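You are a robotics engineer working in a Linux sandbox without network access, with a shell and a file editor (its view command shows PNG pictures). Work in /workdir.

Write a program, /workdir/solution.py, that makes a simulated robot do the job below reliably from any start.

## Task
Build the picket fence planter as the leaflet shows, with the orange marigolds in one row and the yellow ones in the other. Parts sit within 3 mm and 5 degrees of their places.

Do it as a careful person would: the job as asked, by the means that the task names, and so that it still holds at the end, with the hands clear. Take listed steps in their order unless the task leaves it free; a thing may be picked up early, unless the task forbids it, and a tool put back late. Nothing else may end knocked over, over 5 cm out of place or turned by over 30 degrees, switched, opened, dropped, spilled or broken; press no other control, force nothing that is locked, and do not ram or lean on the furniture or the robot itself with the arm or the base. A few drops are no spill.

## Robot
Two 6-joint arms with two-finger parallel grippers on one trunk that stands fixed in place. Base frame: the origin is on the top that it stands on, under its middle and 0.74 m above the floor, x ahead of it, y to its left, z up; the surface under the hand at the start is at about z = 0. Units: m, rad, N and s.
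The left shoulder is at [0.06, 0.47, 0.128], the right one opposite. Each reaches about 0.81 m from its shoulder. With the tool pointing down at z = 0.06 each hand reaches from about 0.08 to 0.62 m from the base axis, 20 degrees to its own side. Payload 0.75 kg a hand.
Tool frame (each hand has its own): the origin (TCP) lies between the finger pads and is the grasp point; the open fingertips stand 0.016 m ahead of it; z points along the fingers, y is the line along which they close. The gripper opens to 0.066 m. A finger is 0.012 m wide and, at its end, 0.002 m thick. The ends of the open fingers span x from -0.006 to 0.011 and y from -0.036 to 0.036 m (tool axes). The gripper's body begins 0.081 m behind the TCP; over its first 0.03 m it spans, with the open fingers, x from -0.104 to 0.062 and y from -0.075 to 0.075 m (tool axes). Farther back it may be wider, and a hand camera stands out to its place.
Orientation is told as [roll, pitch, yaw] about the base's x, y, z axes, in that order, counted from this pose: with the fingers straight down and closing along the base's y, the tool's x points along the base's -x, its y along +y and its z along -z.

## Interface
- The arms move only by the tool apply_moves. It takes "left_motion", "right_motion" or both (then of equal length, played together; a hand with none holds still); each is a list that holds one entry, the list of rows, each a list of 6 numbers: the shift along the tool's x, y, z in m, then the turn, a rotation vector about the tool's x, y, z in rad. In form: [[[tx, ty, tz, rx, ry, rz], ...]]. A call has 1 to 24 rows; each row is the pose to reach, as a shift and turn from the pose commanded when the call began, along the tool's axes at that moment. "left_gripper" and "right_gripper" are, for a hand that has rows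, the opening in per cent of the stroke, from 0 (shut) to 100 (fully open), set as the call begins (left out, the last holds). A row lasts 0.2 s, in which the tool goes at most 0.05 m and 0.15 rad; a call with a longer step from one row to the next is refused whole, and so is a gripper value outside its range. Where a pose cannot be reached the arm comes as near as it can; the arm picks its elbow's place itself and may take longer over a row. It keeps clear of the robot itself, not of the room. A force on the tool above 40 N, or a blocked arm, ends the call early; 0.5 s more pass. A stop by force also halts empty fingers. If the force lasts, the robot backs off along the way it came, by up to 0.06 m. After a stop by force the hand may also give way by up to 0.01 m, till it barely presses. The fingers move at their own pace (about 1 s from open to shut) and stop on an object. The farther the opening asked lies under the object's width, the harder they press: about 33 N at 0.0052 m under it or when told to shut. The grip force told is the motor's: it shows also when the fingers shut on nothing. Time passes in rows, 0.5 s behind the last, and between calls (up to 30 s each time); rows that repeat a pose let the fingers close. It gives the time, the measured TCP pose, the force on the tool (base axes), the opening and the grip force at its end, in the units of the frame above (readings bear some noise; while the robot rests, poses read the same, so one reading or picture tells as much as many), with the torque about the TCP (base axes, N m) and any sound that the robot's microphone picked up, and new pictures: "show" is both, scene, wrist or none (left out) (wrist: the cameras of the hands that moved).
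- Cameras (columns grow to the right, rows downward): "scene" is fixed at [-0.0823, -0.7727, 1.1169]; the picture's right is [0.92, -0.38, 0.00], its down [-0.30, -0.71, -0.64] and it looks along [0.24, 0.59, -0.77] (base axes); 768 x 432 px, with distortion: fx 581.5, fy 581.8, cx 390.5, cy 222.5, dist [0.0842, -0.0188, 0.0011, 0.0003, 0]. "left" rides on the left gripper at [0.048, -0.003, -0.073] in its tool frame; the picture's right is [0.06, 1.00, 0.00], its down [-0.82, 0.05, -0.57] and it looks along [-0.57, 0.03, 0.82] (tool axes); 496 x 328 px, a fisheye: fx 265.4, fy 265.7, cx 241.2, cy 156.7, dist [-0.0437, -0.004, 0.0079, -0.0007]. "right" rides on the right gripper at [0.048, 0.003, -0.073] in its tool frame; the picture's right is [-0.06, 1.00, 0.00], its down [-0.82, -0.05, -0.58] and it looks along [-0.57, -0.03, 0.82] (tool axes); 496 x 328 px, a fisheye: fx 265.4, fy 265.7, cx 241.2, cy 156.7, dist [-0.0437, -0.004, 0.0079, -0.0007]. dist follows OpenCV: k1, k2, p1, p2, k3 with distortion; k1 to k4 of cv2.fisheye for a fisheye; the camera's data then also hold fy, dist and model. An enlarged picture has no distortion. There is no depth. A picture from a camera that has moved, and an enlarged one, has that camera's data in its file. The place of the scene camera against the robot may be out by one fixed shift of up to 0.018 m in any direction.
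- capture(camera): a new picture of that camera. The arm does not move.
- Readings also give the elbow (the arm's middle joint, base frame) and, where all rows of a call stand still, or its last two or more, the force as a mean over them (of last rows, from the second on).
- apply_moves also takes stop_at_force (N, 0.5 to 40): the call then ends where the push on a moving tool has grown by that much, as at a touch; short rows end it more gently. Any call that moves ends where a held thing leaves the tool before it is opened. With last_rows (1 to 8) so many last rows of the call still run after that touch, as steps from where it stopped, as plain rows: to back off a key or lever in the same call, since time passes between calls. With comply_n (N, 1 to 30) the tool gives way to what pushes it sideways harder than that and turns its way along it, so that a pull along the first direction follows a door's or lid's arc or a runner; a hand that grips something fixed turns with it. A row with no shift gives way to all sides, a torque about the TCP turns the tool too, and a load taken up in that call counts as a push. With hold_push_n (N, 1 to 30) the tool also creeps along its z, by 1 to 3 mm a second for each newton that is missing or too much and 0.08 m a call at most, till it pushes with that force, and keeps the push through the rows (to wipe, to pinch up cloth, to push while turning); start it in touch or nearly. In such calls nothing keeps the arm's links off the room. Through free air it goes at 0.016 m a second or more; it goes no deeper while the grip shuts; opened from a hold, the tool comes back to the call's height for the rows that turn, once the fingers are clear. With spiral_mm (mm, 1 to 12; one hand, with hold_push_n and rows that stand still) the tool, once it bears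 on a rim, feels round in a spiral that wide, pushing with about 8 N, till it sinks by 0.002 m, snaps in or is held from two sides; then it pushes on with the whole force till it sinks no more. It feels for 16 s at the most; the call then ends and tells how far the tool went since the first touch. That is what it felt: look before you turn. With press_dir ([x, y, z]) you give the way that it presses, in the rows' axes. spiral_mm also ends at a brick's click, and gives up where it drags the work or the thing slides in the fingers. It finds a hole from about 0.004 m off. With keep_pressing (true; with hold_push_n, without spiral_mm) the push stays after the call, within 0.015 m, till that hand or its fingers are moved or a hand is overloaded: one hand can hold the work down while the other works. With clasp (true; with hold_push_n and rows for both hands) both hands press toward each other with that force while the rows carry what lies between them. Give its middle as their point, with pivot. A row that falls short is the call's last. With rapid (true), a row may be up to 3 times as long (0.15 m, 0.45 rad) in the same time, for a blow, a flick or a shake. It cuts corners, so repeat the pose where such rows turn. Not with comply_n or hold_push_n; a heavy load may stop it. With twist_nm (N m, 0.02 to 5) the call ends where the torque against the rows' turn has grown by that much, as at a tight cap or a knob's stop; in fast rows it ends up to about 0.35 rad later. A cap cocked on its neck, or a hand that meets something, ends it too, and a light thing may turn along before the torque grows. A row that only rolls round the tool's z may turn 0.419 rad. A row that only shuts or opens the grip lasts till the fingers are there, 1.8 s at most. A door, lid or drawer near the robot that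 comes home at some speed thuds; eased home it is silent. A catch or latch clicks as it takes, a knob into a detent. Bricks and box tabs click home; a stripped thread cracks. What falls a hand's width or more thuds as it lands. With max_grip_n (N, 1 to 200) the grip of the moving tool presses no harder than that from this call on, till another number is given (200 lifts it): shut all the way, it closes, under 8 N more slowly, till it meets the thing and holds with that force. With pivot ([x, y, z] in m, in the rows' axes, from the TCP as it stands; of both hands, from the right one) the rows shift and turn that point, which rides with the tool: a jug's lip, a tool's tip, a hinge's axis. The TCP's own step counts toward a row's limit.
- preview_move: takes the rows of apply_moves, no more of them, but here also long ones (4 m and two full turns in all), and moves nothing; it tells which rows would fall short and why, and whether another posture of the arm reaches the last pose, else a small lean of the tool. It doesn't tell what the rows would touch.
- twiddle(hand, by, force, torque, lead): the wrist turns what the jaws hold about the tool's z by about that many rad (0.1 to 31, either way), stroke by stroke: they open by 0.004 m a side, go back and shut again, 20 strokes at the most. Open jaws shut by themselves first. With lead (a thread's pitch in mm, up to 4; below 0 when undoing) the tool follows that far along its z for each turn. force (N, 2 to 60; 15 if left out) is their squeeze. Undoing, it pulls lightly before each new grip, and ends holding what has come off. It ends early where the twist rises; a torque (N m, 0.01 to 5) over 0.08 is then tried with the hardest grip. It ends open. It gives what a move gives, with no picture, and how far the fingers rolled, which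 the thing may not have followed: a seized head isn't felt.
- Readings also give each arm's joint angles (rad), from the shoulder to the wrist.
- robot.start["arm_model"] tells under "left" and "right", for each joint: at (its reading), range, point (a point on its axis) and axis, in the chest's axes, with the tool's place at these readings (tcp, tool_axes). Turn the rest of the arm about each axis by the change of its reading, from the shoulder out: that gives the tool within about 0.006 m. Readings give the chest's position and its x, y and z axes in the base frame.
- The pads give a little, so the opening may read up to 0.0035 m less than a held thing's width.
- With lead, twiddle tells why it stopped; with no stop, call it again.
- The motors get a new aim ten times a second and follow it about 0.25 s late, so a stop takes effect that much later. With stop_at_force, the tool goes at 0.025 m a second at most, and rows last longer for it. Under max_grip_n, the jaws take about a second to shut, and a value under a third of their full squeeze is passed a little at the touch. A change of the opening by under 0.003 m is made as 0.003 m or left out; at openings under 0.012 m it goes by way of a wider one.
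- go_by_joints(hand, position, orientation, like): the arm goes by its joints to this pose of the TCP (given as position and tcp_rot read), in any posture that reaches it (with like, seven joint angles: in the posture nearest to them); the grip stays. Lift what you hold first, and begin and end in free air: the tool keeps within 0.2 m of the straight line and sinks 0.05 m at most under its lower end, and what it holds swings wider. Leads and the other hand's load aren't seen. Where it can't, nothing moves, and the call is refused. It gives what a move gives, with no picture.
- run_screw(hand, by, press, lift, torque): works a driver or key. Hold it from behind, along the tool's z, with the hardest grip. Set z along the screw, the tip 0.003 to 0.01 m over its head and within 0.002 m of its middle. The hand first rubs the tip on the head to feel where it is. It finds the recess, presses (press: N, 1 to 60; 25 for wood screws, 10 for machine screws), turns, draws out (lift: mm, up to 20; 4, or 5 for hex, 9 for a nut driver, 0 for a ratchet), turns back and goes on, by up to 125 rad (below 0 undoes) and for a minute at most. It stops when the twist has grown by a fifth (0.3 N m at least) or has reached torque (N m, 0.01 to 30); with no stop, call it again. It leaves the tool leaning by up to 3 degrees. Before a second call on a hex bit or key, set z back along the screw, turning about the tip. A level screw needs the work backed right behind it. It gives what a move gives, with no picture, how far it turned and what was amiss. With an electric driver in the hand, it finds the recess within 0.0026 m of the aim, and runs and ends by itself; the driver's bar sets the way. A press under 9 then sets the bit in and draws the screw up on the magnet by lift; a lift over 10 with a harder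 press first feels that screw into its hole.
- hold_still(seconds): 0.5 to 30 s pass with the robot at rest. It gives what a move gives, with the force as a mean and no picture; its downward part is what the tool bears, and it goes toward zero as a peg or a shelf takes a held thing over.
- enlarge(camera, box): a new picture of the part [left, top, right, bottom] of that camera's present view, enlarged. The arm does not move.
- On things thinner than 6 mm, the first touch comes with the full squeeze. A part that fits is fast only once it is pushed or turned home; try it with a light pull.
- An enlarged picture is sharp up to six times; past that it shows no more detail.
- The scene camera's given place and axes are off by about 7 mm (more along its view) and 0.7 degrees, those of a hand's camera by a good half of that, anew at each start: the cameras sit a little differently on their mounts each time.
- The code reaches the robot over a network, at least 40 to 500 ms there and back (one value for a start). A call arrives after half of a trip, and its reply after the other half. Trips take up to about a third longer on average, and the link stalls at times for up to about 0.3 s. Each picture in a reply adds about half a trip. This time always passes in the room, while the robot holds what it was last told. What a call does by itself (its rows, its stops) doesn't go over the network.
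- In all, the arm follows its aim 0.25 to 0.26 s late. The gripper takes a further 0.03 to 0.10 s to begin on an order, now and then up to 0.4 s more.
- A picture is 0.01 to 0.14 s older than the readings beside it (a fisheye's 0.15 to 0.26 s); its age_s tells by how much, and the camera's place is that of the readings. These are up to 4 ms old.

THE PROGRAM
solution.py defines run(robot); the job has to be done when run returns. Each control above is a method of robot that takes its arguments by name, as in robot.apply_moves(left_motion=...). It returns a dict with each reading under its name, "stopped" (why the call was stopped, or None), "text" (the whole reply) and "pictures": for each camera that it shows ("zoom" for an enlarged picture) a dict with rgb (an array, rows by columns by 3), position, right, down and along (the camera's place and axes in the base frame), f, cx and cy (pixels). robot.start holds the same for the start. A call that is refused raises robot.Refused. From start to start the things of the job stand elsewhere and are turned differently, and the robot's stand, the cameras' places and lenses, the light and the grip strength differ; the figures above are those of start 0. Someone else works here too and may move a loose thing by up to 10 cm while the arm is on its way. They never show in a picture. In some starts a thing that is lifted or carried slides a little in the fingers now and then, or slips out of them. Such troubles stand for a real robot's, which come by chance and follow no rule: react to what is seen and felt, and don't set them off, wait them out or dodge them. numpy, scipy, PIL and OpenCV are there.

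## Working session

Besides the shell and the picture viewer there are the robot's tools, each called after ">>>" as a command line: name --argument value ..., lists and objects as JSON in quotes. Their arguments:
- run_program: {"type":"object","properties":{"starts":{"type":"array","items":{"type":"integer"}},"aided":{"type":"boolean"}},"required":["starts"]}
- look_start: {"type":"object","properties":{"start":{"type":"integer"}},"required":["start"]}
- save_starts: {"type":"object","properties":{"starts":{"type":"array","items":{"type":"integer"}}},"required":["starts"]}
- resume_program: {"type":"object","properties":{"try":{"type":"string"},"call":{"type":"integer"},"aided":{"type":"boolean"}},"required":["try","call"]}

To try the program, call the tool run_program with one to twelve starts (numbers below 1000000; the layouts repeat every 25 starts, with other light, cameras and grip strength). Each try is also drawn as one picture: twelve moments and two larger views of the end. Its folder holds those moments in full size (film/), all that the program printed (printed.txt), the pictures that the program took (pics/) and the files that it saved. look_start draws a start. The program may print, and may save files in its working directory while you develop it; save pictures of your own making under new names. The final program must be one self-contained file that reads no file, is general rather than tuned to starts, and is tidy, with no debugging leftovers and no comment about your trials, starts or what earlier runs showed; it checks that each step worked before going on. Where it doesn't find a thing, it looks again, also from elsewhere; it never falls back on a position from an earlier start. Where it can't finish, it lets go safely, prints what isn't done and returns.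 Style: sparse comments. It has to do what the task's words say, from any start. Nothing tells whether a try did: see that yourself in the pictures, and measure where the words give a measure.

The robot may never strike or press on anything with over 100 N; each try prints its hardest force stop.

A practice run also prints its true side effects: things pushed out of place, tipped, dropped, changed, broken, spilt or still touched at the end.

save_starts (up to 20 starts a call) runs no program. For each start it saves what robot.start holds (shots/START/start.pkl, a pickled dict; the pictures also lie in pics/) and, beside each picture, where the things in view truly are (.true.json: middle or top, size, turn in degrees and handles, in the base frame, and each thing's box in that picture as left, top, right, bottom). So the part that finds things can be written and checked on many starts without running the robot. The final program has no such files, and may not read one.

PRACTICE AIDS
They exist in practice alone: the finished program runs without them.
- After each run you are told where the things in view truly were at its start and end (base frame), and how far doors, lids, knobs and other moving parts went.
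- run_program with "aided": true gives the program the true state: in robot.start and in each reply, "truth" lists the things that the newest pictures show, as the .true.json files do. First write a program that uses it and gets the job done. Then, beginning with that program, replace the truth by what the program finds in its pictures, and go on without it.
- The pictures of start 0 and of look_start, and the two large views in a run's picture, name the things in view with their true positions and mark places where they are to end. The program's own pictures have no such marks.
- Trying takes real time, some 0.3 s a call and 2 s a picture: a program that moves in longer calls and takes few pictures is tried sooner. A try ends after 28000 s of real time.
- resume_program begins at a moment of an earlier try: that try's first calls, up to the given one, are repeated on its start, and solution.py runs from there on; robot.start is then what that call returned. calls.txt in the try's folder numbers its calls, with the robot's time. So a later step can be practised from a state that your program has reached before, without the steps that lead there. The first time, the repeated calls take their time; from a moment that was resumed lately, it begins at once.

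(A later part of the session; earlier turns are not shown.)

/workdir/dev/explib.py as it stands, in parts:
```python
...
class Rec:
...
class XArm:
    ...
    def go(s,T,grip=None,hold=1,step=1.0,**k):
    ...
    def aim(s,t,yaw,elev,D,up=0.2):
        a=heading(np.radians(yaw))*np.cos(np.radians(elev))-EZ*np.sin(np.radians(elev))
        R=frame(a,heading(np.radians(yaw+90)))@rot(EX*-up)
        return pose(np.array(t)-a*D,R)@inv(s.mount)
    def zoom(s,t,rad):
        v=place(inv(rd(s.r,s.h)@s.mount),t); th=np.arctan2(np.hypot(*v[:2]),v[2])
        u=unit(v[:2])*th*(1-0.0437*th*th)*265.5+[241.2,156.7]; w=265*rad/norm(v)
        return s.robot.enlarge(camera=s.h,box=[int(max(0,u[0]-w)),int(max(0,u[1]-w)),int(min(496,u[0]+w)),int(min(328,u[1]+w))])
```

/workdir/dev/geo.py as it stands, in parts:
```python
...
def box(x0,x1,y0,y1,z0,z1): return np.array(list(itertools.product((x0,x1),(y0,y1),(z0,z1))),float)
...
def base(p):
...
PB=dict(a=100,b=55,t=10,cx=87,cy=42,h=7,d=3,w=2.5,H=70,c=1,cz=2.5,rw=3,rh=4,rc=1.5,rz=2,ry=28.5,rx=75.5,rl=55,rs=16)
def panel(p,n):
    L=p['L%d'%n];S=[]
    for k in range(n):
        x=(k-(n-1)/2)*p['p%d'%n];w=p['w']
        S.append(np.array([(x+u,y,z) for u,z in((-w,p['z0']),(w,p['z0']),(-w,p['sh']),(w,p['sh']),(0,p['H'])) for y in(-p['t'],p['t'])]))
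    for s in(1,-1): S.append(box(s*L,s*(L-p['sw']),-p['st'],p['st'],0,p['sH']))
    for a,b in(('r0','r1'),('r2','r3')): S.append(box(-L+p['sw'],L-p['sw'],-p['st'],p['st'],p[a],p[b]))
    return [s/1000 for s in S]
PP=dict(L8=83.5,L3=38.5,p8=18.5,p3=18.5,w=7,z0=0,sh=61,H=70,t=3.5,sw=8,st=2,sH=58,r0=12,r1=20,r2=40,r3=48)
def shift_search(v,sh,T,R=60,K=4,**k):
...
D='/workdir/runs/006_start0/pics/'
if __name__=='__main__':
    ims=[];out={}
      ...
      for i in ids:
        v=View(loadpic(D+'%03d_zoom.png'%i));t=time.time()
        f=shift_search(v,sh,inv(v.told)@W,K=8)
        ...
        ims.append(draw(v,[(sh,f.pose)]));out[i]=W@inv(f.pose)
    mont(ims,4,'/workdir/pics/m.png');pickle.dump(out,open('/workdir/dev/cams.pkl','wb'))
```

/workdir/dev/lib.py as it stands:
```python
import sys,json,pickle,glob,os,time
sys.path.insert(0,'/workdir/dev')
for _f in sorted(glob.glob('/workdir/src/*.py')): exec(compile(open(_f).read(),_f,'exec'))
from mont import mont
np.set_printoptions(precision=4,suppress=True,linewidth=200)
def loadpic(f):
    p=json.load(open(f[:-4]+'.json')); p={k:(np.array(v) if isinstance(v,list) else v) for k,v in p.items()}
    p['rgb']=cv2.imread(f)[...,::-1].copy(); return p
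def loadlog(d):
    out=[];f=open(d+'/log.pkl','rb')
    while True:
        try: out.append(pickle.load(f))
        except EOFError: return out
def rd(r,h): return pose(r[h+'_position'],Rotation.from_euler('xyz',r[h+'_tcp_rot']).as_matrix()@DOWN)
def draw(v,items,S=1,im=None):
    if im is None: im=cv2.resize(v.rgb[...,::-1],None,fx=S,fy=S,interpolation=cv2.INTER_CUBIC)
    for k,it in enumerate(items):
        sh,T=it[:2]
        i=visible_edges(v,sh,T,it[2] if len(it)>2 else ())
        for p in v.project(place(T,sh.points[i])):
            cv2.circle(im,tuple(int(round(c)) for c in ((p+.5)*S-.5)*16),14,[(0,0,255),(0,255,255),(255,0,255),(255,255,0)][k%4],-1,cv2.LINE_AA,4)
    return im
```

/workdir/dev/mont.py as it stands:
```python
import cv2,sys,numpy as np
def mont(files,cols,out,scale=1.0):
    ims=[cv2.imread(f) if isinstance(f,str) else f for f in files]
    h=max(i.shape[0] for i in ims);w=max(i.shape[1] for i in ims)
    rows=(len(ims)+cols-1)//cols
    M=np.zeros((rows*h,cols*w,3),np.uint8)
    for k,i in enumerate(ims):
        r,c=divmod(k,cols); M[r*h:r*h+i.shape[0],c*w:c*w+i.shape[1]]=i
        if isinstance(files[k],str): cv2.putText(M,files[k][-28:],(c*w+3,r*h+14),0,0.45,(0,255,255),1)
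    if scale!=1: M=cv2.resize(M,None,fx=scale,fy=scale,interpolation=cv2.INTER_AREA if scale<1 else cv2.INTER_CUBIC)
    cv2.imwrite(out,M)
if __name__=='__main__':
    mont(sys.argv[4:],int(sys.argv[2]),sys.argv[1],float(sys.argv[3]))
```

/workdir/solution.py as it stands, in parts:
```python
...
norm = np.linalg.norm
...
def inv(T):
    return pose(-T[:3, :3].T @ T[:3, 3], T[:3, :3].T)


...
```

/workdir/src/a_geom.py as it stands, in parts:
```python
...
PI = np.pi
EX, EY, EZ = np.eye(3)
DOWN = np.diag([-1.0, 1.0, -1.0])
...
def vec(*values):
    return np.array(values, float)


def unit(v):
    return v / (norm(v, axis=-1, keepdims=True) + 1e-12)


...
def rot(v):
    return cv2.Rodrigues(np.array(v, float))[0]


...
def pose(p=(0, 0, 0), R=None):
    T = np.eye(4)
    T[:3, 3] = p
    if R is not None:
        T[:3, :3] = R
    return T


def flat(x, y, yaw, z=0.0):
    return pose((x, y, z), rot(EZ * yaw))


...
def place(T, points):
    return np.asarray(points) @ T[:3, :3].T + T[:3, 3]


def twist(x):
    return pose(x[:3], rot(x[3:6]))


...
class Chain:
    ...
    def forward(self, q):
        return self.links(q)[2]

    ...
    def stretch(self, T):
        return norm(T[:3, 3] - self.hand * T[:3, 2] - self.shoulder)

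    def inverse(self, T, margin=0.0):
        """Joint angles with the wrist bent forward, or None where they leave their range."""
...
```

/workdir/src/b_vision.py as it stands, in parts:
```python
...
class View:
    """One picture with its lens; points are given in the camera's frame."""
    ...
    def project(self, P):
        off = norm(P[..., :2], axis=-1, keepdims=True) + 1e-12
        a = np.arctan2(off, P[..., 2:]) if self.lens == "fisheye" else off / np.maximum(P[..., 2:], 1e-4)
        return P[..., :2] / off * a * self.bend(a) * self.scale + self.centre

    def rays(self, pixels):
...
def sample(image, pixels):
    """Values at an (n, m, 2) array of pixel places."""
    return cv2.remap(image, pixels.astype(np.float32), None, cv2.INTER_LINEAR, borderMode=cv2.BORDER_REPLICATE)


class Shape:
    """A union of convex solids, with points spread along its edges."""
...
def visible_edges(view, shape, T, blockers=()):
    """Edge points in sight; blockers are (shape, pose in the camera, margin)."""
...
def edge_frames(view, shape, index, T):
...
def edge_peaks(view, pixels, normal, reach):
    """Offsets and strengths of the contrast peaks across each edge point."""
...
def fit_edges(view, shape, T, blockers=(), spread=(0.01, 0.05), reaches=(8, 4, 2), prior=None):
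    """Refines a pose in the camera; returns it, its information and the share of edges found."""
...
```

View /workdir/pics/m.png

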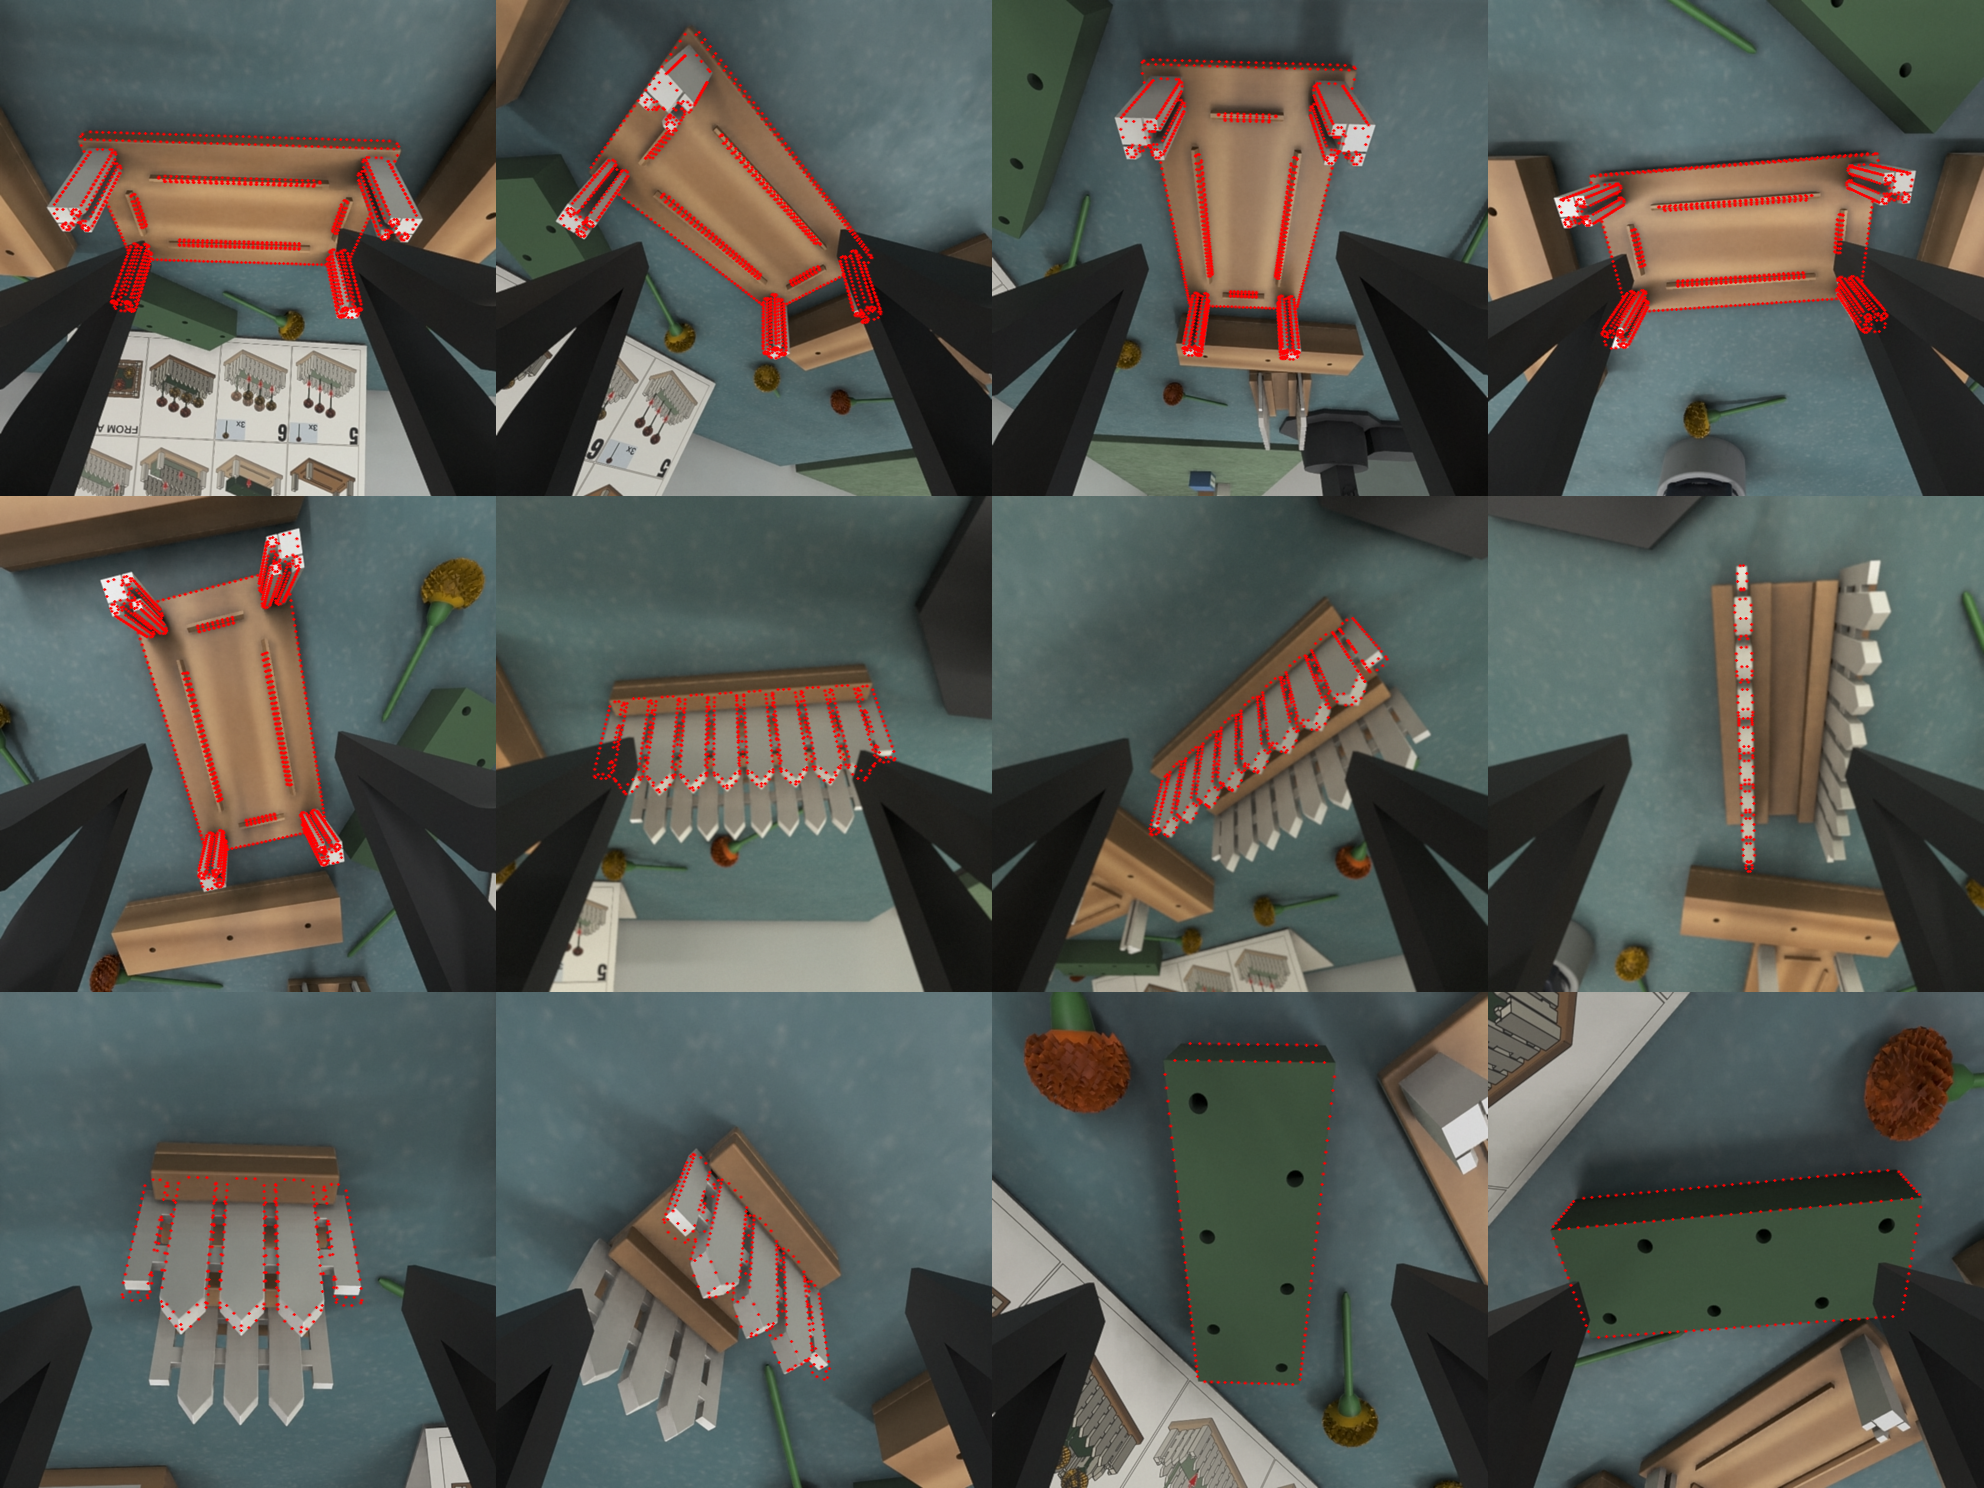

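```bash
cd /workdir/dev; cat > geofit.py <<'E'
from geo import *
def ident(sh):
    C=sh.corners;E=[];o=0
    for s in sh.solids:
        E+=[(o+i,o+j) for i,j in itertools.combinations(range(len(s)),2)];o+=len(s)
    E=np.array(E);a=C[E[:,0]];d=C[E[:,1]]-a
    out=[]
    for p,al in zip(sh.points,sh.along):
        t=np.clip(((p-a)*d).sum(1)/(d*d).sum(1),0,1);k=(norm(a+t[:,None]*d-p,axis=1)+norm(unit(d)-al,axis=1)).argmin();out.append((E[k,0],E[k,1],t[k]))
    out=np.array(out);return out[:,0].astype(int),out[:,1].astype(int),out[:,2:]
def pfit(fn,p,groups,fixed=(),sched=(1.5,1.2,1,.8,.6,.5,.4,.3,.25,.2,.2),mask=True):
    keys=[k for k in p if k not in fixed];n=len(keys)
    for mm in sched:
        sh=Shape(fn(p),0.0025);a,b,t=ident(sh);dP=[]
        for k in keys:
            C=(np.vstack(fn({**p,k:p[k]+.01}))-sh.corners)*100;dP.append(C[a]*(1-t)+C[b]*t)
        dP=np.array(dP);H=np.eye(n+6*len(groups))*3.;g=np.zeros(len(H));sc=[]
        for gi,G in enumerate(groups):
            for v in G['v']:
                i=visible_edges(v,sh,G['T'])
                if mask and len(i):
                    dark=cv2.dilate(cv2.morphologyEx(((v.smooth.max(2)<50)&(np.ptp(v.smooth,axis=2)<9)).astype(np.uint8),cv2.MORPH_OPEN,np.ones((15,15))),np.ones((15,15)))
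                    i=i[sample(dark,v.project(place(G['T'],sh.points[i]))[None])[0]==0]
                if len(i)<5: continue
                px,nn,J=edge_frames(v,sh,i,G['T']);w=np.maximum(norm(J[:,:3],axis=1)*mm/1000,.7)
                off,st=edge_peaks(v,px,nn,int(w.max()*3)+1);vote=st*np.exp(-.5*(off/w[:,None])**2);bb=vote.argmax(1);r=np.arange(len(i))
                A=np.zeros((len(i),len(H)));A[:,:n]=np.einsum('kij,ij->ik',dP[:,i],J[:,:3]);A[:,n+6*gi:n+6*gi+6]=J
                W=vote[r,bb];H+=A.T@(A*W[:,None]);g+=A.T@(W*off[r,bb]);sc+=list(W)
        x=np.linalg.solve(H,g)*1.3
        for k,d in zip(keys,x): p[k]+=d
        for gi,G in enumerate(groups): G['T']=G['T']@twist(x[n+6*gi:n+6*gi+6])
    print(round(np.mean(sc),3),{k:round(float(v),2) for k,v in p.items()})
    return Shape(fn(p),0.0025)
def holder(p,n):
    L=p['hL%d'%n];S=[box(-L,L,-p['hW'],p['hW'],0,p['hz'])]
    for s in(1,-1):
        S+=[box(-L,L,s*p['h1'],s*p['h2'],p['hz'],p['hH']),box(-L,L,s*p['h3'],s*p['hW'],p['hz'],p['hH'])]
    return [s/1000 for s in S]+[q+[0,s*p['hy']/1000,p['hz']/1000] for s in(1,-1) for q in panel(p,n)]
if __name__=='__main__':
    cams=pickle.load(open('cams.pkl','rb'));V=lambda i:View(loadpic(D+'%03d_zoom.png'%i))
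    B=flat(0.284,-0.042,np.radians(-86));ims=[]
    PB.update(h=8,rl=60,rs=17)
    G=[dict(v=[V(i+k) for k in range(5)],T=shift_search(V(i),Shape(base(PB)),inv(cams[i])@B,R=10).pose) for i in(27,34,40,47,55)]
    sh=pfit(base,PB,G,fixed=('H',));sh=pfit(base,PB,G,fixed=('H',))
    ims+=[draw(G[a]['v'][b],[(sh,G[a]['T'])]) for a,b in((2,0),(2,1),(4,1),(0,2))]
    for n,W,ids in((8,flat(.197,.29,np.radians(-78)),((2,3,4),(7,8,9),(11,12,13))),(3,flat(.33,-.366,np.radians(-99)),((69,),(71,),(74,)))):
        p=dict(PP,hL8=78.5,hL3=33.5,hW=44,hz=8,hH=20,h1=12,h2=24,h3=32,hy=28);p.update(sH=56,r0=12,r1=20,r2=38,r3=46,p3=19.5)
        fn=lambda p:holder(p,n)
        G=[dict(v=[V(k) for k in i],T=shift_search(V(i[0]),Shape(fn(p)),inv(V(i[0]).told)@W).pose) for i in ids]
        sh=pfit(fn,p,G,fixed=('L8','L3','hz','z0'));sh=pfit(fn,p,G,fixed=('L8','L3','hz','z0'))
        ims+=[draw(G[a]['v'][-1],[(sh,G[a]['T'])]) for a in(0,1)]
    mont(ims,4,'/workdir/pics/m.png')
    W=flat(.423,-.112,np.radians(-125))
    for i,j in((62,62),(62,63),(65,65),(65,66)):
        v=V(j);C=inv(W)@cams[i];g=v.smooth[...,1];n,lab,st,ce=cv2.connectedComponentsWithStats((g<52).astype(np.uint8))
        for k in range(1,n):
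            if 30<st[k,4]<4000:
                c=cv2.findContours((lab==k).astype(np.uint8),0,1)[0][0][:,0];r=v.rays(c)@C[:3,:3].T;P=C[:3,3]+r*((.036-C[2,3])/r[:,2:])
                if abs(P.mean(0)[1])<.026: print(j,P.mean(0)*1000,norm(P-P.mean(0),axis=1).mean()*2000)
E
time python3 geofit.py
```

```text
0.737 {'a': 98.6, 'b': 54.07, 't': 12.27, 'cx': 86.15, 'cy': 41.59, 'h': 7.95, 'd': 3.16, 'w': 2.54, 'H': 70.0, 'c': 1.36, 'cz': 3.01, 'rw': 2.83, 'rh': 0.97, 'rc': 0.84, 'rz': 0.5, 'ry': 28.48, 'rx': 74.9, 'rl': 59.52, 'rs': 19.68}
0.755 {'a': 98.69, 'b': 54.13, 't': 12.13, 'cx': 86.21, 'cy': 41.62, 'h': 7.95, 'd': 3.17, 'w': 2.54, 'H': 70.0, 'c': 1.36, 'cz': 3.01, 'rw': 2.6, 'rh': 2.78, 'rc': -0.33, 'rz': 0.35, 'ry': 28.54, 'rx': 75.46, 'rl': 59.61, 'rs': 19.91}
0.754 {'L8': 83.5, 'L3': 38.5, 'p8': 18.71, 'p3': 19.5, 'w': 7.02, 'z0': 0.0, 'sh': 60.33, 'H': 70.38, 't': 3.43, 'sw': 8.12, 'st': 2.11, 'sH': 52.44, 'r0': 12.3, 'r1': 18.19, 'r2': 34.88, 'r3': 44.02, 'hL8': 78.31, 'hL3': 33.5, 'hW': 44.22, 'hz': 8.0, 'hH': 19.64, 'h1': 11.96, 'h2': 23.3, 'h3': 32.48, 'hy': 28.04}
0.754 {'L8': 83.5, 'L3': 38.5, 'p8': 18.71, 'p3': 19.5, 'w': 7.02, 'z0': 0.0, 'sh': 60.33, 'H': 70.38, 't': 3.43, 'sw': 8.13, 'st': 2.09, 'sH': 52.43, 'r0': 12.26, 'r1': 18.09, 'r2': 34.85, 'r3': 43.95, 'hL8': 78.31, 'hL3': 33.5, 'hW': 44.22, 'hz': 8.0, 'hH': 19.64, 'h1': 11.96, 'h2': 23.3, 'h3': 32.48, 'hy': 28.03}
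0.769 {'L8': 83.5, 'L3': 38.5, 'p8': 18.5, 'p3': 18.74, 'w': 7.0, 'z0': 0.0, 'sh': 59.68, 'H': 69.37, 't': 3.38, 'sw': 8.06, 'st': 2.06, 'sH': 51.7, 'r0': 11.38, 'r1': 16.02, 'r2': 34.02, 'r3': 42.27, 'hL8': 78.5, 'hL3': 33.23, 'hW': 44.15, 'hz': 8.0, 'hH': 18.97, 'h1': 11.96, 'h2': 23.5, 'h3': 32.58, 'hy': 27.99}
0.771 {'L8': 83.5, 'L3': 38.5, 'p8': 18.5, 'p3': 18.74, 'w': 7.0, 'z0': 0.0, 'sh': 59.19, 'H': 68.9, 't': 3.39, 'sw': 8.06, 'st': 2.08, 'sH': 51.21, 'r0': 10.83, 'r1': 15.42, 'r2': 33.52, 'r3': 41.72, 'hL8': 78.5, 'hL3': 33.2, 'hW': 44.33, 'hz': 8.0, 'hH': 18.86, 'h1': 11.68, 'h2': 23.11, 'h3': 32.8, 'hy': 27.97}
62 [77.4842 -0.7807 36.    ] 27.858786962674255
62 [62.5454 17.5057 36.    ] 6.190224236356635
62 [ 37.5475 -17.4873  36.    ] 6.100293796547124
62 [12.6194 17.4558 36.    ] 5.882209241284812
62 [-12.5243 -17.6134  36.    ] 5.883152427347285
62 [-37.4628  17.4491  36.    ] 5.818454843735093
62 [-62.6374 -17.5867  36.    ] 5.608555216830516
63 [ 37.6559 -17.4263  36.    ] 6.364841432914498
63 [12.6945 17.5037 36.    ] 6.214871679575817
63 [-12.2983 -17.4334  36.    ] 6.2877114929632425
63 [-36.8498  17.4377  36.    ] 5.568440108937949
65 [62.5266 17.5222 36.    ] 6.069883268436144
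65 [12.5614 17.5233 36.    ] 6.056948080010391
65 [-37.619   17.5167  36.    ] 6.1662514360012946
65 [ 37.5622 -17.5274  36.    ] 6.000706044078572
65 [-12.3852 -17.5749  36.    ] 5.9251469924750335
65 [-62.5289 -17.4589  36.    ] 5.895078562914664
66 [12.4899 17.6681 36.    ] 6.418676127810385
66 [ 35.1717 -17.3208  36.    ] 3.0740089019421357
66 [-12.4701 -17.3406  36.    ] 6.383103817301595
real	0m56.099s
user	1m18.553s
sys	0m0.841s
```

View /workdir/pics/m.png

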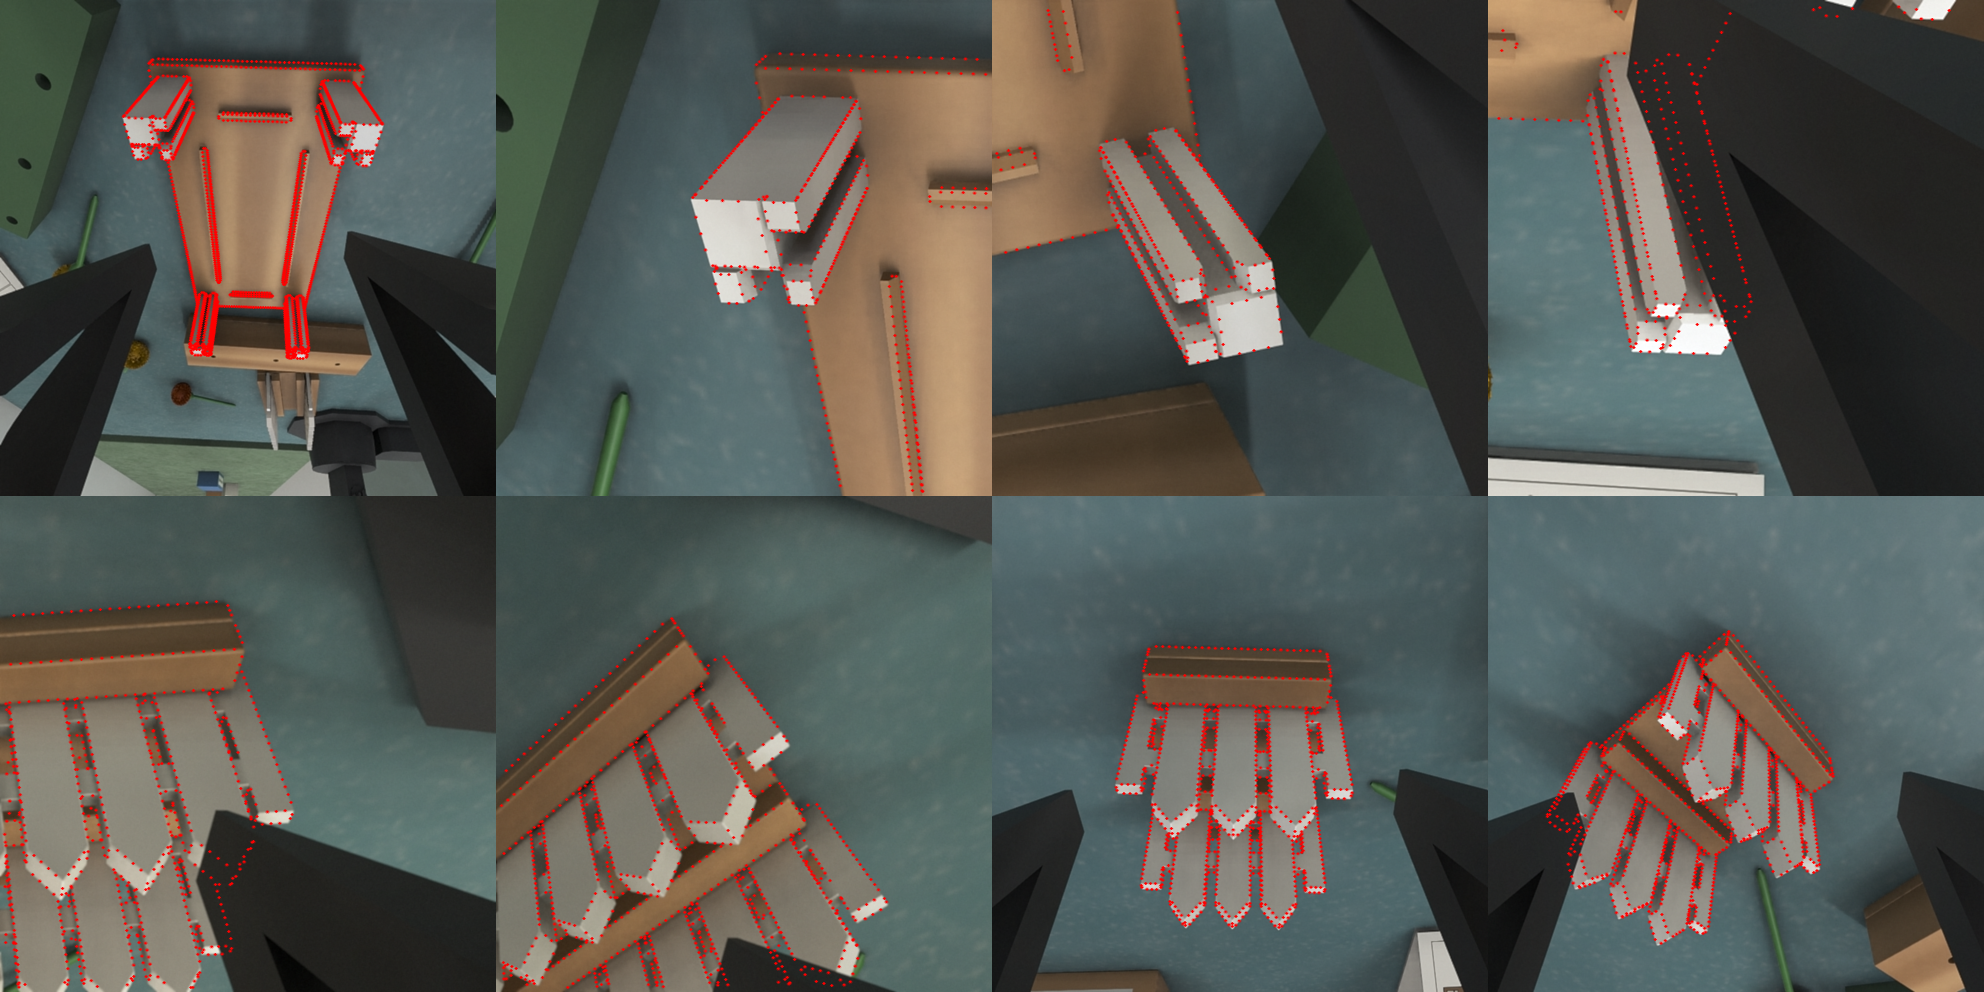

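```bash
cd /workdir
cat > dev/e3.py <<'E'
def run(robot):
    robot=Rec(robot)
    A={h:XArm(robot,h) for h in ('left','right')}
    t=[t for t in robot.start['truth'] if t['name']=='planter base'][0]
    c=vec(*t['centre'])
    rng=np.random.default_rng(1)
    park={'left':pose((0.28,0.47,0.22),DOWN),'right':pose((0.28,-0.47,0.22),DOWN)}
    for h in A:
        for g in (0,50,100):
            A[h].go(park[h],grip=g,hold=5); robot.enlarge(camera=h,box=[100,20,390,310])
    for h,a in A.items():
        n=0
        while n<36:
            T=a.aim(c,rng.uniform(-180,180),rng.uniform(30,100),rng.uniform(.24,.36),up=0.25)
            T=T@a.mount@pose(R=rot(EX*.25)@rot(EZ*rng.uniform(-.5,.5))@rot(EX*-.25))@inv(a.mount)
            q=a.c.inverse(T,0.1)
            if q is None or q[4]<0.3 or a.c.stretch(T)>.595: continue
            q0=a.c.inverse(a.cmd);ok=True
            for s in np.linspace(0,1,15):
                P=place(a.c.forward(q0+(q-q0)*s),[[0,0,.016]]+list(itertools.product((-.13,.062),(-.075,.075),(-.08,-.15))))
                if P[:,2].min()<.1 or (P[:,0]-.5*P[:,2]).max()>.44 or P[:,0].min()<.05: ok=False
            if not ok: continue
            if a.go(T,hold=3): a.zoom(c,.125)
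            n+=1
            if n==20:
                for j in range(6):
                    for sg in (1,-1):
                        a.go(a.c.forward(q+np.eye(6)[j]*sg*0.06));a.go(T,hold=3);a.zoom(c,.125)
        a.go(park[h])
    L,R=A['left'],A['right']
    for yaw in (0,-PI/2,PI/2):
        L.go(pose((.3,.17,.14),rot(EZ*yaw)@DOWN))
        R.go(R.aim((.3,.17,.23),90,0,.38,up=.2));R.zoom((.3,.17,.23),.16)
E
cat src/a_geom.py dev/explib.py dev/e3.py > solution.py
```

```text
(no output)
```

>>> run_program --starts '[5,20,13]' --aided true

```text
start 5: the program ran to its end; ended at 387 s after 251 calls; force stops 0; side effects: none; picture: runs/007_start5/film.png
truly, at the start (base frame, m): planter base middle [0.298, -0.054, 0.035], turned -77.0 degrees; stem block middle [0.141, -0.027, 0.018], turned -71.0 degrees; long fence panel middle [0.272, 0.26, 0.043], turned -90.0 degrees; long fence panel middle [0.328, 0.26, 0.043], turned -90.0 degrees; short fence panel middle [0.268, -0.367, 0.043], turned -88.0 degrees; short fence panel middle [0.324, -0.365, 0.043], turned -88.0 degrees; plastic marigold middle [0.205, 0.188, 0.011], turned 152.0 degrees; plastic marigold middle [0.391, 0.169, 0.011], turned 146.0 degrees; plastic marigold middle [0.126, 0.213, 0.011], turned 105.0 degrees; plastic marigold middle [0.449, -0.122, 0.011], turned 6.0 degrees; plastic marigold middle [0.337, -0.451, 0.011], turned 39.0 degrees; plastic marigold middle [0.062, -0.229, 0.01], turned -12.0 degrees; flower stand middle [0.245, 0.115, 0.02], turned 0.0 degrees; flower stand middle [0.245, -0.215, 0.02], turned 0.0 degrees; long panel holder middle [0.3, 0.26, 0.01], turned -90.0 degrees; leaflet middle [0.594, 0.038, 0.133], turned -90.0 degrees
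truly, at the end (base frame, m): planter base middle [0.298, -0.054, 0.035], turned -77.0 degrees; stem block middle [0.141, -0.027, 0.018], turned -71.0 degrees; long fence panel middle [0.272, 0.26, 0.043], turned -90.0 degrees; long fence panel middle [0.328, 0.26, 0.043], turned -90.0 degrees; short fence panel middle [0.268, -0.367, 0.043], turned -88.0 degrees; short fence panel middle [0.324, -0.365, 0.043], turned -88.0 degrees; plastic marigold middle [0.205, 0.188, 0.011], turned 152.0 degrees; plastic marigold middle [0.391, 0.169, 0.011], turned 146.0 degrees; plastic marigold middle [0.126, 0.213, 0.011], turned 105.0 degrees; plastic marigold middle [0.449, -0.122, 0.011], turned 6.0 degrees; plastic marigold middle [0.337, -0.451, 0.011], turned 39.0 degrees; plastic marigold middle [0.062, -0.229, 0.01], turned -12.0 degrees; flower stand middle [0.245, 0.115, 0.02], turned 0.0 degrees; long panel holder middle [0.3, 0.26, 0.01], turned -90.0 degrees; flower stand middle [0.245, -0.215, 0.02], turned 0.0 degrees; leaflet middle [0.594, 0.038, 0.133], turned -90.0 degrees

start 20: the program ran to its end; ended at 395 s after 249 calls; force stops 0; side effects: none; picture: runs/007_start20/film.png
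truly, at the start (base frame, m): planter base middle [0.282, -0.049, 0.035], turned -94.0 degrees; stem block middle [0.175, -0.05, 0.018], turned -90.0 degrees; long fence panel middle [0.332, 0.277, 0.043], turned -77.0 degrees; long fence panel middle [0.386, 0.29, 0.043], turned -77.0 degrees; short fence panel middle [0.372, -0.326, 0.043], turned -69.0 degrees; short fence panel middle [0.424, -0.306, 0.043], turned -69.0 degrees; plastic marigold middle [0.229, 0.293, 0.011], turned -1.0 degrees; plastic marigold middle [0.176, 0.269, 0.01], turned 32.0 degrees; plastic marigold middle [0.055, 0.205, 0.012], turned 77.0 degrees; plastic marigold middle [0.097, -0.27, 0.01], turned 48.0 degrees; plastic marigold middle [0.036, -0.115, 0.011], turned 71.0 degrees; plastic marigold middle [0.399, -0.145, 0.01], turned -1.0 degrees; flower stand middle [0.198, 0.101, 0.02], turned -3.0 degrees; flower stand middle [0.207, -0.239, 0.02], turned 5.0 degrees; long panel holder middle [0.359, 0.283, 0.01], turned -77.0 degrees; short panel holder middle [0.398, -0.316, 0.01], turned -69.0 degrees
truly, at the end (base frame, m): planter base middle [0.282, -0.049, 0.035], turned -94.0 degrees; stem block middle [0.175, -0.05, 0.018], turned -90.0 degrees; long fence panel middle [0.332, 0.277, 0.043], turned -77.0 degrees; long fence panel middle [0.386, 0.29, 0.043], turned -77.0 degrees; short fence panel middle [0.372, -0.326, 0.043], turned -69.0 degrees; short fence panel middle [0.424, -0.306, 0.043], turned -69.0 degrees; plastic marigold middle [0.229, 0.293, 0.011], turned -1.0 degrees; plastic marigold middle [0.176, 0.269, 0.01], turned 32.0 degrees; plastic marigold middle [0.055, 0.205, 0.012], turned 77.0 degrees; plastic marigold middle [0.097, -0.27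, 0.01], turned 48.0 degrees; plastic marigold middle [0.036, -0.115, 0.011], turned 71.0 degrees; plastic marigold middle [0.399, -0.145, 0.01], turned -1.0 degrees; flower stand middle [0.198, 0.101, 0.02], turned -3.0 degrees; long panel holder middle [0.359, 0.283, 0.01], turned -77.0 degrees; flower stand middle [0.207, -0.239, 0.02], turned 5.0 degrees; leaflet middle [0.573, 0.041, 0.133], turned -95.0 degrees

start 13: the program ran to its end; ended at 388 s after 247 calls; force stops 0; side effects: none; picture: runs/007_start13/film.png
truly, at the start (base frame, m): planter base middle [0.313, -0.066, 0.035], turned -90.0 degrees; stem block middle [0.191, -0.032, 0.018], turned -101.0 degrees; long fence panel middle [0.28, 0.258, 0.043], turned -90.0 degrees; long fence panel middle [0.336, 0.259, 0.043], turned -90.0 degrees; short fence panel middle [0.212, -0.307, 0.043], turned -107.0 degrees; short fence panel middle [0.265, -0.324, 0.043], turned -107.0 degrees; plastic marigold middle [0.435, 0.152, 0.011], turned -140.0 degrees; plastic marigold middle [0.172, 0.326, 0.011], turned 7.0 degrees; plastic marigold middle [0.033, 0.11, 0.011], turned 83.0 degrees; plastic marigold middle [0.171, -0.159, 0.01], turned -51.0 degrees; plastic marigold middle [0.098, -0.092, 0.011], turned 172.0 degrees; plastic marigold middle [0.407, -0.087, 0.018], turned 109.0 degrees; long panel holder middle [0.308, 0.258, 0.01], turned -90.0 degrees; flower stand middle [0.245, 0.115, 0.02], turned 0.0 degrees; flower stand middle [0.245, -0.215, 0.02], turned 0.0 degrees; leaflet middle [0.599, -0.05, 0.133], turned -90.0 degrees
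truly, at the end (base frame, m): planter base middle [0.313, -0.066, 0.035], turned -90.0 degrees; stem block middle [0.191, -0.032, 0.018], turned -101.0 degrees; long fence panel middle [0.28, 0.258, 0.043], turned -90.0 degrees; long fence panel middle [0.336, 0.259, 0.043], turned -90.0 degrees; plastic marigold middle [0.435, 0.152, 0.011], turned -140.0 degrees; plastic marigold middle [0.172, 0.326, 0.011], turned 7.0 degrees; plastic marigold middle [0.033, 0.11, 0.011], turned 83.0 degrees; plastic marigold middle [0.171, -0.159, 0.01], turned -51.0 degrees; plastic marigold middle [0.098, -0.092, 0.011], turned 172.0 degrees; plastic marigold middle [0.407, -0.087, 0.018], turned 109.0 degrees; flower stand middle [0.245, 0.115, 0.02], turned 0.0 degrees; long panel holder middle [0.308, 0.258, 0.01], turned -90.0 degrees; flower stand middle [0.245, -0.215, 0.02], turned 0.0 degrees; short panel holder middle [0.238, -0.315, 0.01], turned -107.0 degrees; leaflet middle [0.599, -0.05, 0.133], turned -90.0 degrees
```

```bash
cd /workdir; ls -d runs/* | tail -3
```

```text
runs/007_start13
runs/007_start20
runs/007_start5
```

```bash
cd /workdir/dev; export OMP_NUM_THREADS=1 OPENBLAS_NUM_THREADS=1; sed -i '1i import os; os.environ["OPENBLAS_NUM_THREADS"]="1"' lib.py; cat > cal1.py <<'E'
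from geo import *
PB=dict(a=99.6,b=54.6,t=12,cx=87,cy=42,h=8,d=3.2,w=2.55,H=70,c=1.4,cz=3,rw=3,rh=3,rc=1.4,rz=1,ry=28.6,rx=75.6,rl=60,rs=20)
def zooms(d):
    log=loadlog(d);fs=sorted(glob.glob(d+'/pics/*_zoom.png'));k=0;last=None
    for n,a,r in log:
        if 't' in r: last=r
        if n=='enlarge': yield a['camera'],last,fs[k];k+=1
if __name__=='__main__':
  sh=Shape(base(PB));out={}
  for s in (5,20,13):
    d=f'/workdir/runs/007_start{s}';st=loadlog(d)[0][2]
    t=[t for t in st['truth'] if t['name']=='planter base'][0];B=flat(*t['centre'][:2],np.radians(t['yaw']))
    Z=list(zooms(d));rows=[]
    for h,r,f in Z[6:-3]:
        v=View(loadpic(f));F=shift_search(v,sh,inv(v.told)@B,R=50,K=3,spread=(.03,.1))
        F=fit_edges(v,sh,F.pose,reaches=(4,2,2))
        rows.append(dict(h=h,r=r,f=f,told=v.told,T=F.pose,info=F.info,share=F.share))
    print(s,np.round([r['share'] for r in rows],2))
    out[s]=dict(B=B,rows=rows,st=st)
    if s==5: mont([z[2] for z in Z[-3:]+Z[:3]],3,'/workdir/pics/m.png')
  pickle.dump(out,open('cal.pkl','wb'))
E
time python3 cal1.py
```

```text
5 [0.73 0.66 0.77 0.72 0.68 0.7  0.66 0.69 0.7  0.76 0.71 0.75 0.73 0.73 0.75 0.69 0.69 0.74 0.72 0.76 0.76 0.76 0.76 0.75 0.75 0.75 0.76 0.75 0.75 0.76 0.76 0.76 0.73 0.72 0.67 0.69 0.71 0.73 0.68
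 0.75 0.74 0.42 0.74 0.74 0.71 0.72 0.72 0.68 0.69 0.63 0.65 0.61 0.65 0.71 0.67 0.67 0.71 0.72 0.74 0.68 0.69 0.72 0.75 0.67 0.71 0.68 0.74 0.68 0.68 0.67 0.67 0.67 0.69 0.68 0.67 0.67 0.68 0.67
 0.68 0.67 0.68 0.66 0.6  0.7  0.69 0.74 0.76 0.72 0.65 0.7  0.68 0.66 0.62 0.72 0.66 0.68]
20 [0.63 0.52 0.61 0.65 0.69 0.62 0.65 0.64 0.66 0.65 0.67 0.62 0.66 0.43 0.68 0.39 0.65 0.67 0.63 0.33 0.63 0.64 0.64 0.62 0.62 0.39 0.37 0.37 0.37 0.37 0.36 0.36 0.61 0.64 0.61 0.64 0.69 0.4  0.62
 0.56 0.61 0.66 0.51 0.59 0.71 0.67 0.61 0.52 0.72 0.68 0.34 0.6  0.38 0.68 0.69 0.35 0.67 0.65 0.62 0.39 0.66 0.63 0.61 0.66 0.28 0.65 0.64 0.68 0.68 0.69 0.66 0.7  0.7  0.7  0.7  0.7  0.7  0.7
 0.69 0.7  0.71 0.4  0.69 0.69 0.67 0.66 0.64 0.67 0.66 0.34 0.66 0.34 0.7  0.68 0.68 0.66]
13 [0.67 0.64 0.72 0.7  0.65 0.68 0.7  0.7  0.67 0.69 0.62 0.72 0.63 0.71 0.65 0.64 0.71 0.71 0.7  0.67 0.68 0.68 0.67 0.66 0.66 0.67 0.67 0.66 0.66 0.67 0.67 0.67 0.69 0.64 0.66 0.73 0.71 0.74 0.67
 0.7  0.69 0.59 0.67 0.67 0.66 0.68 0.68 0.63 0.64 0.65 0.66 0.7  0.65 0.67 0.43 0.65 0.68 0.67 0.37 0.65 0.62 0.73 0.74 0.69 0.7  0.67 0.69 0.76 0.76 0.76 0.76 0.77 0.75 0.75 0.76 0.76 0.76 0.45
 0.76 0.76 0.69 0.67 0.7  0.61 0.68 0.42 0.64 0.7  0.41 0.67 0.69 0.66 0.38 0.7  0.72 0.41]
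real	0m46.016s
user	0m45.208s
sys	0m2.418s
```

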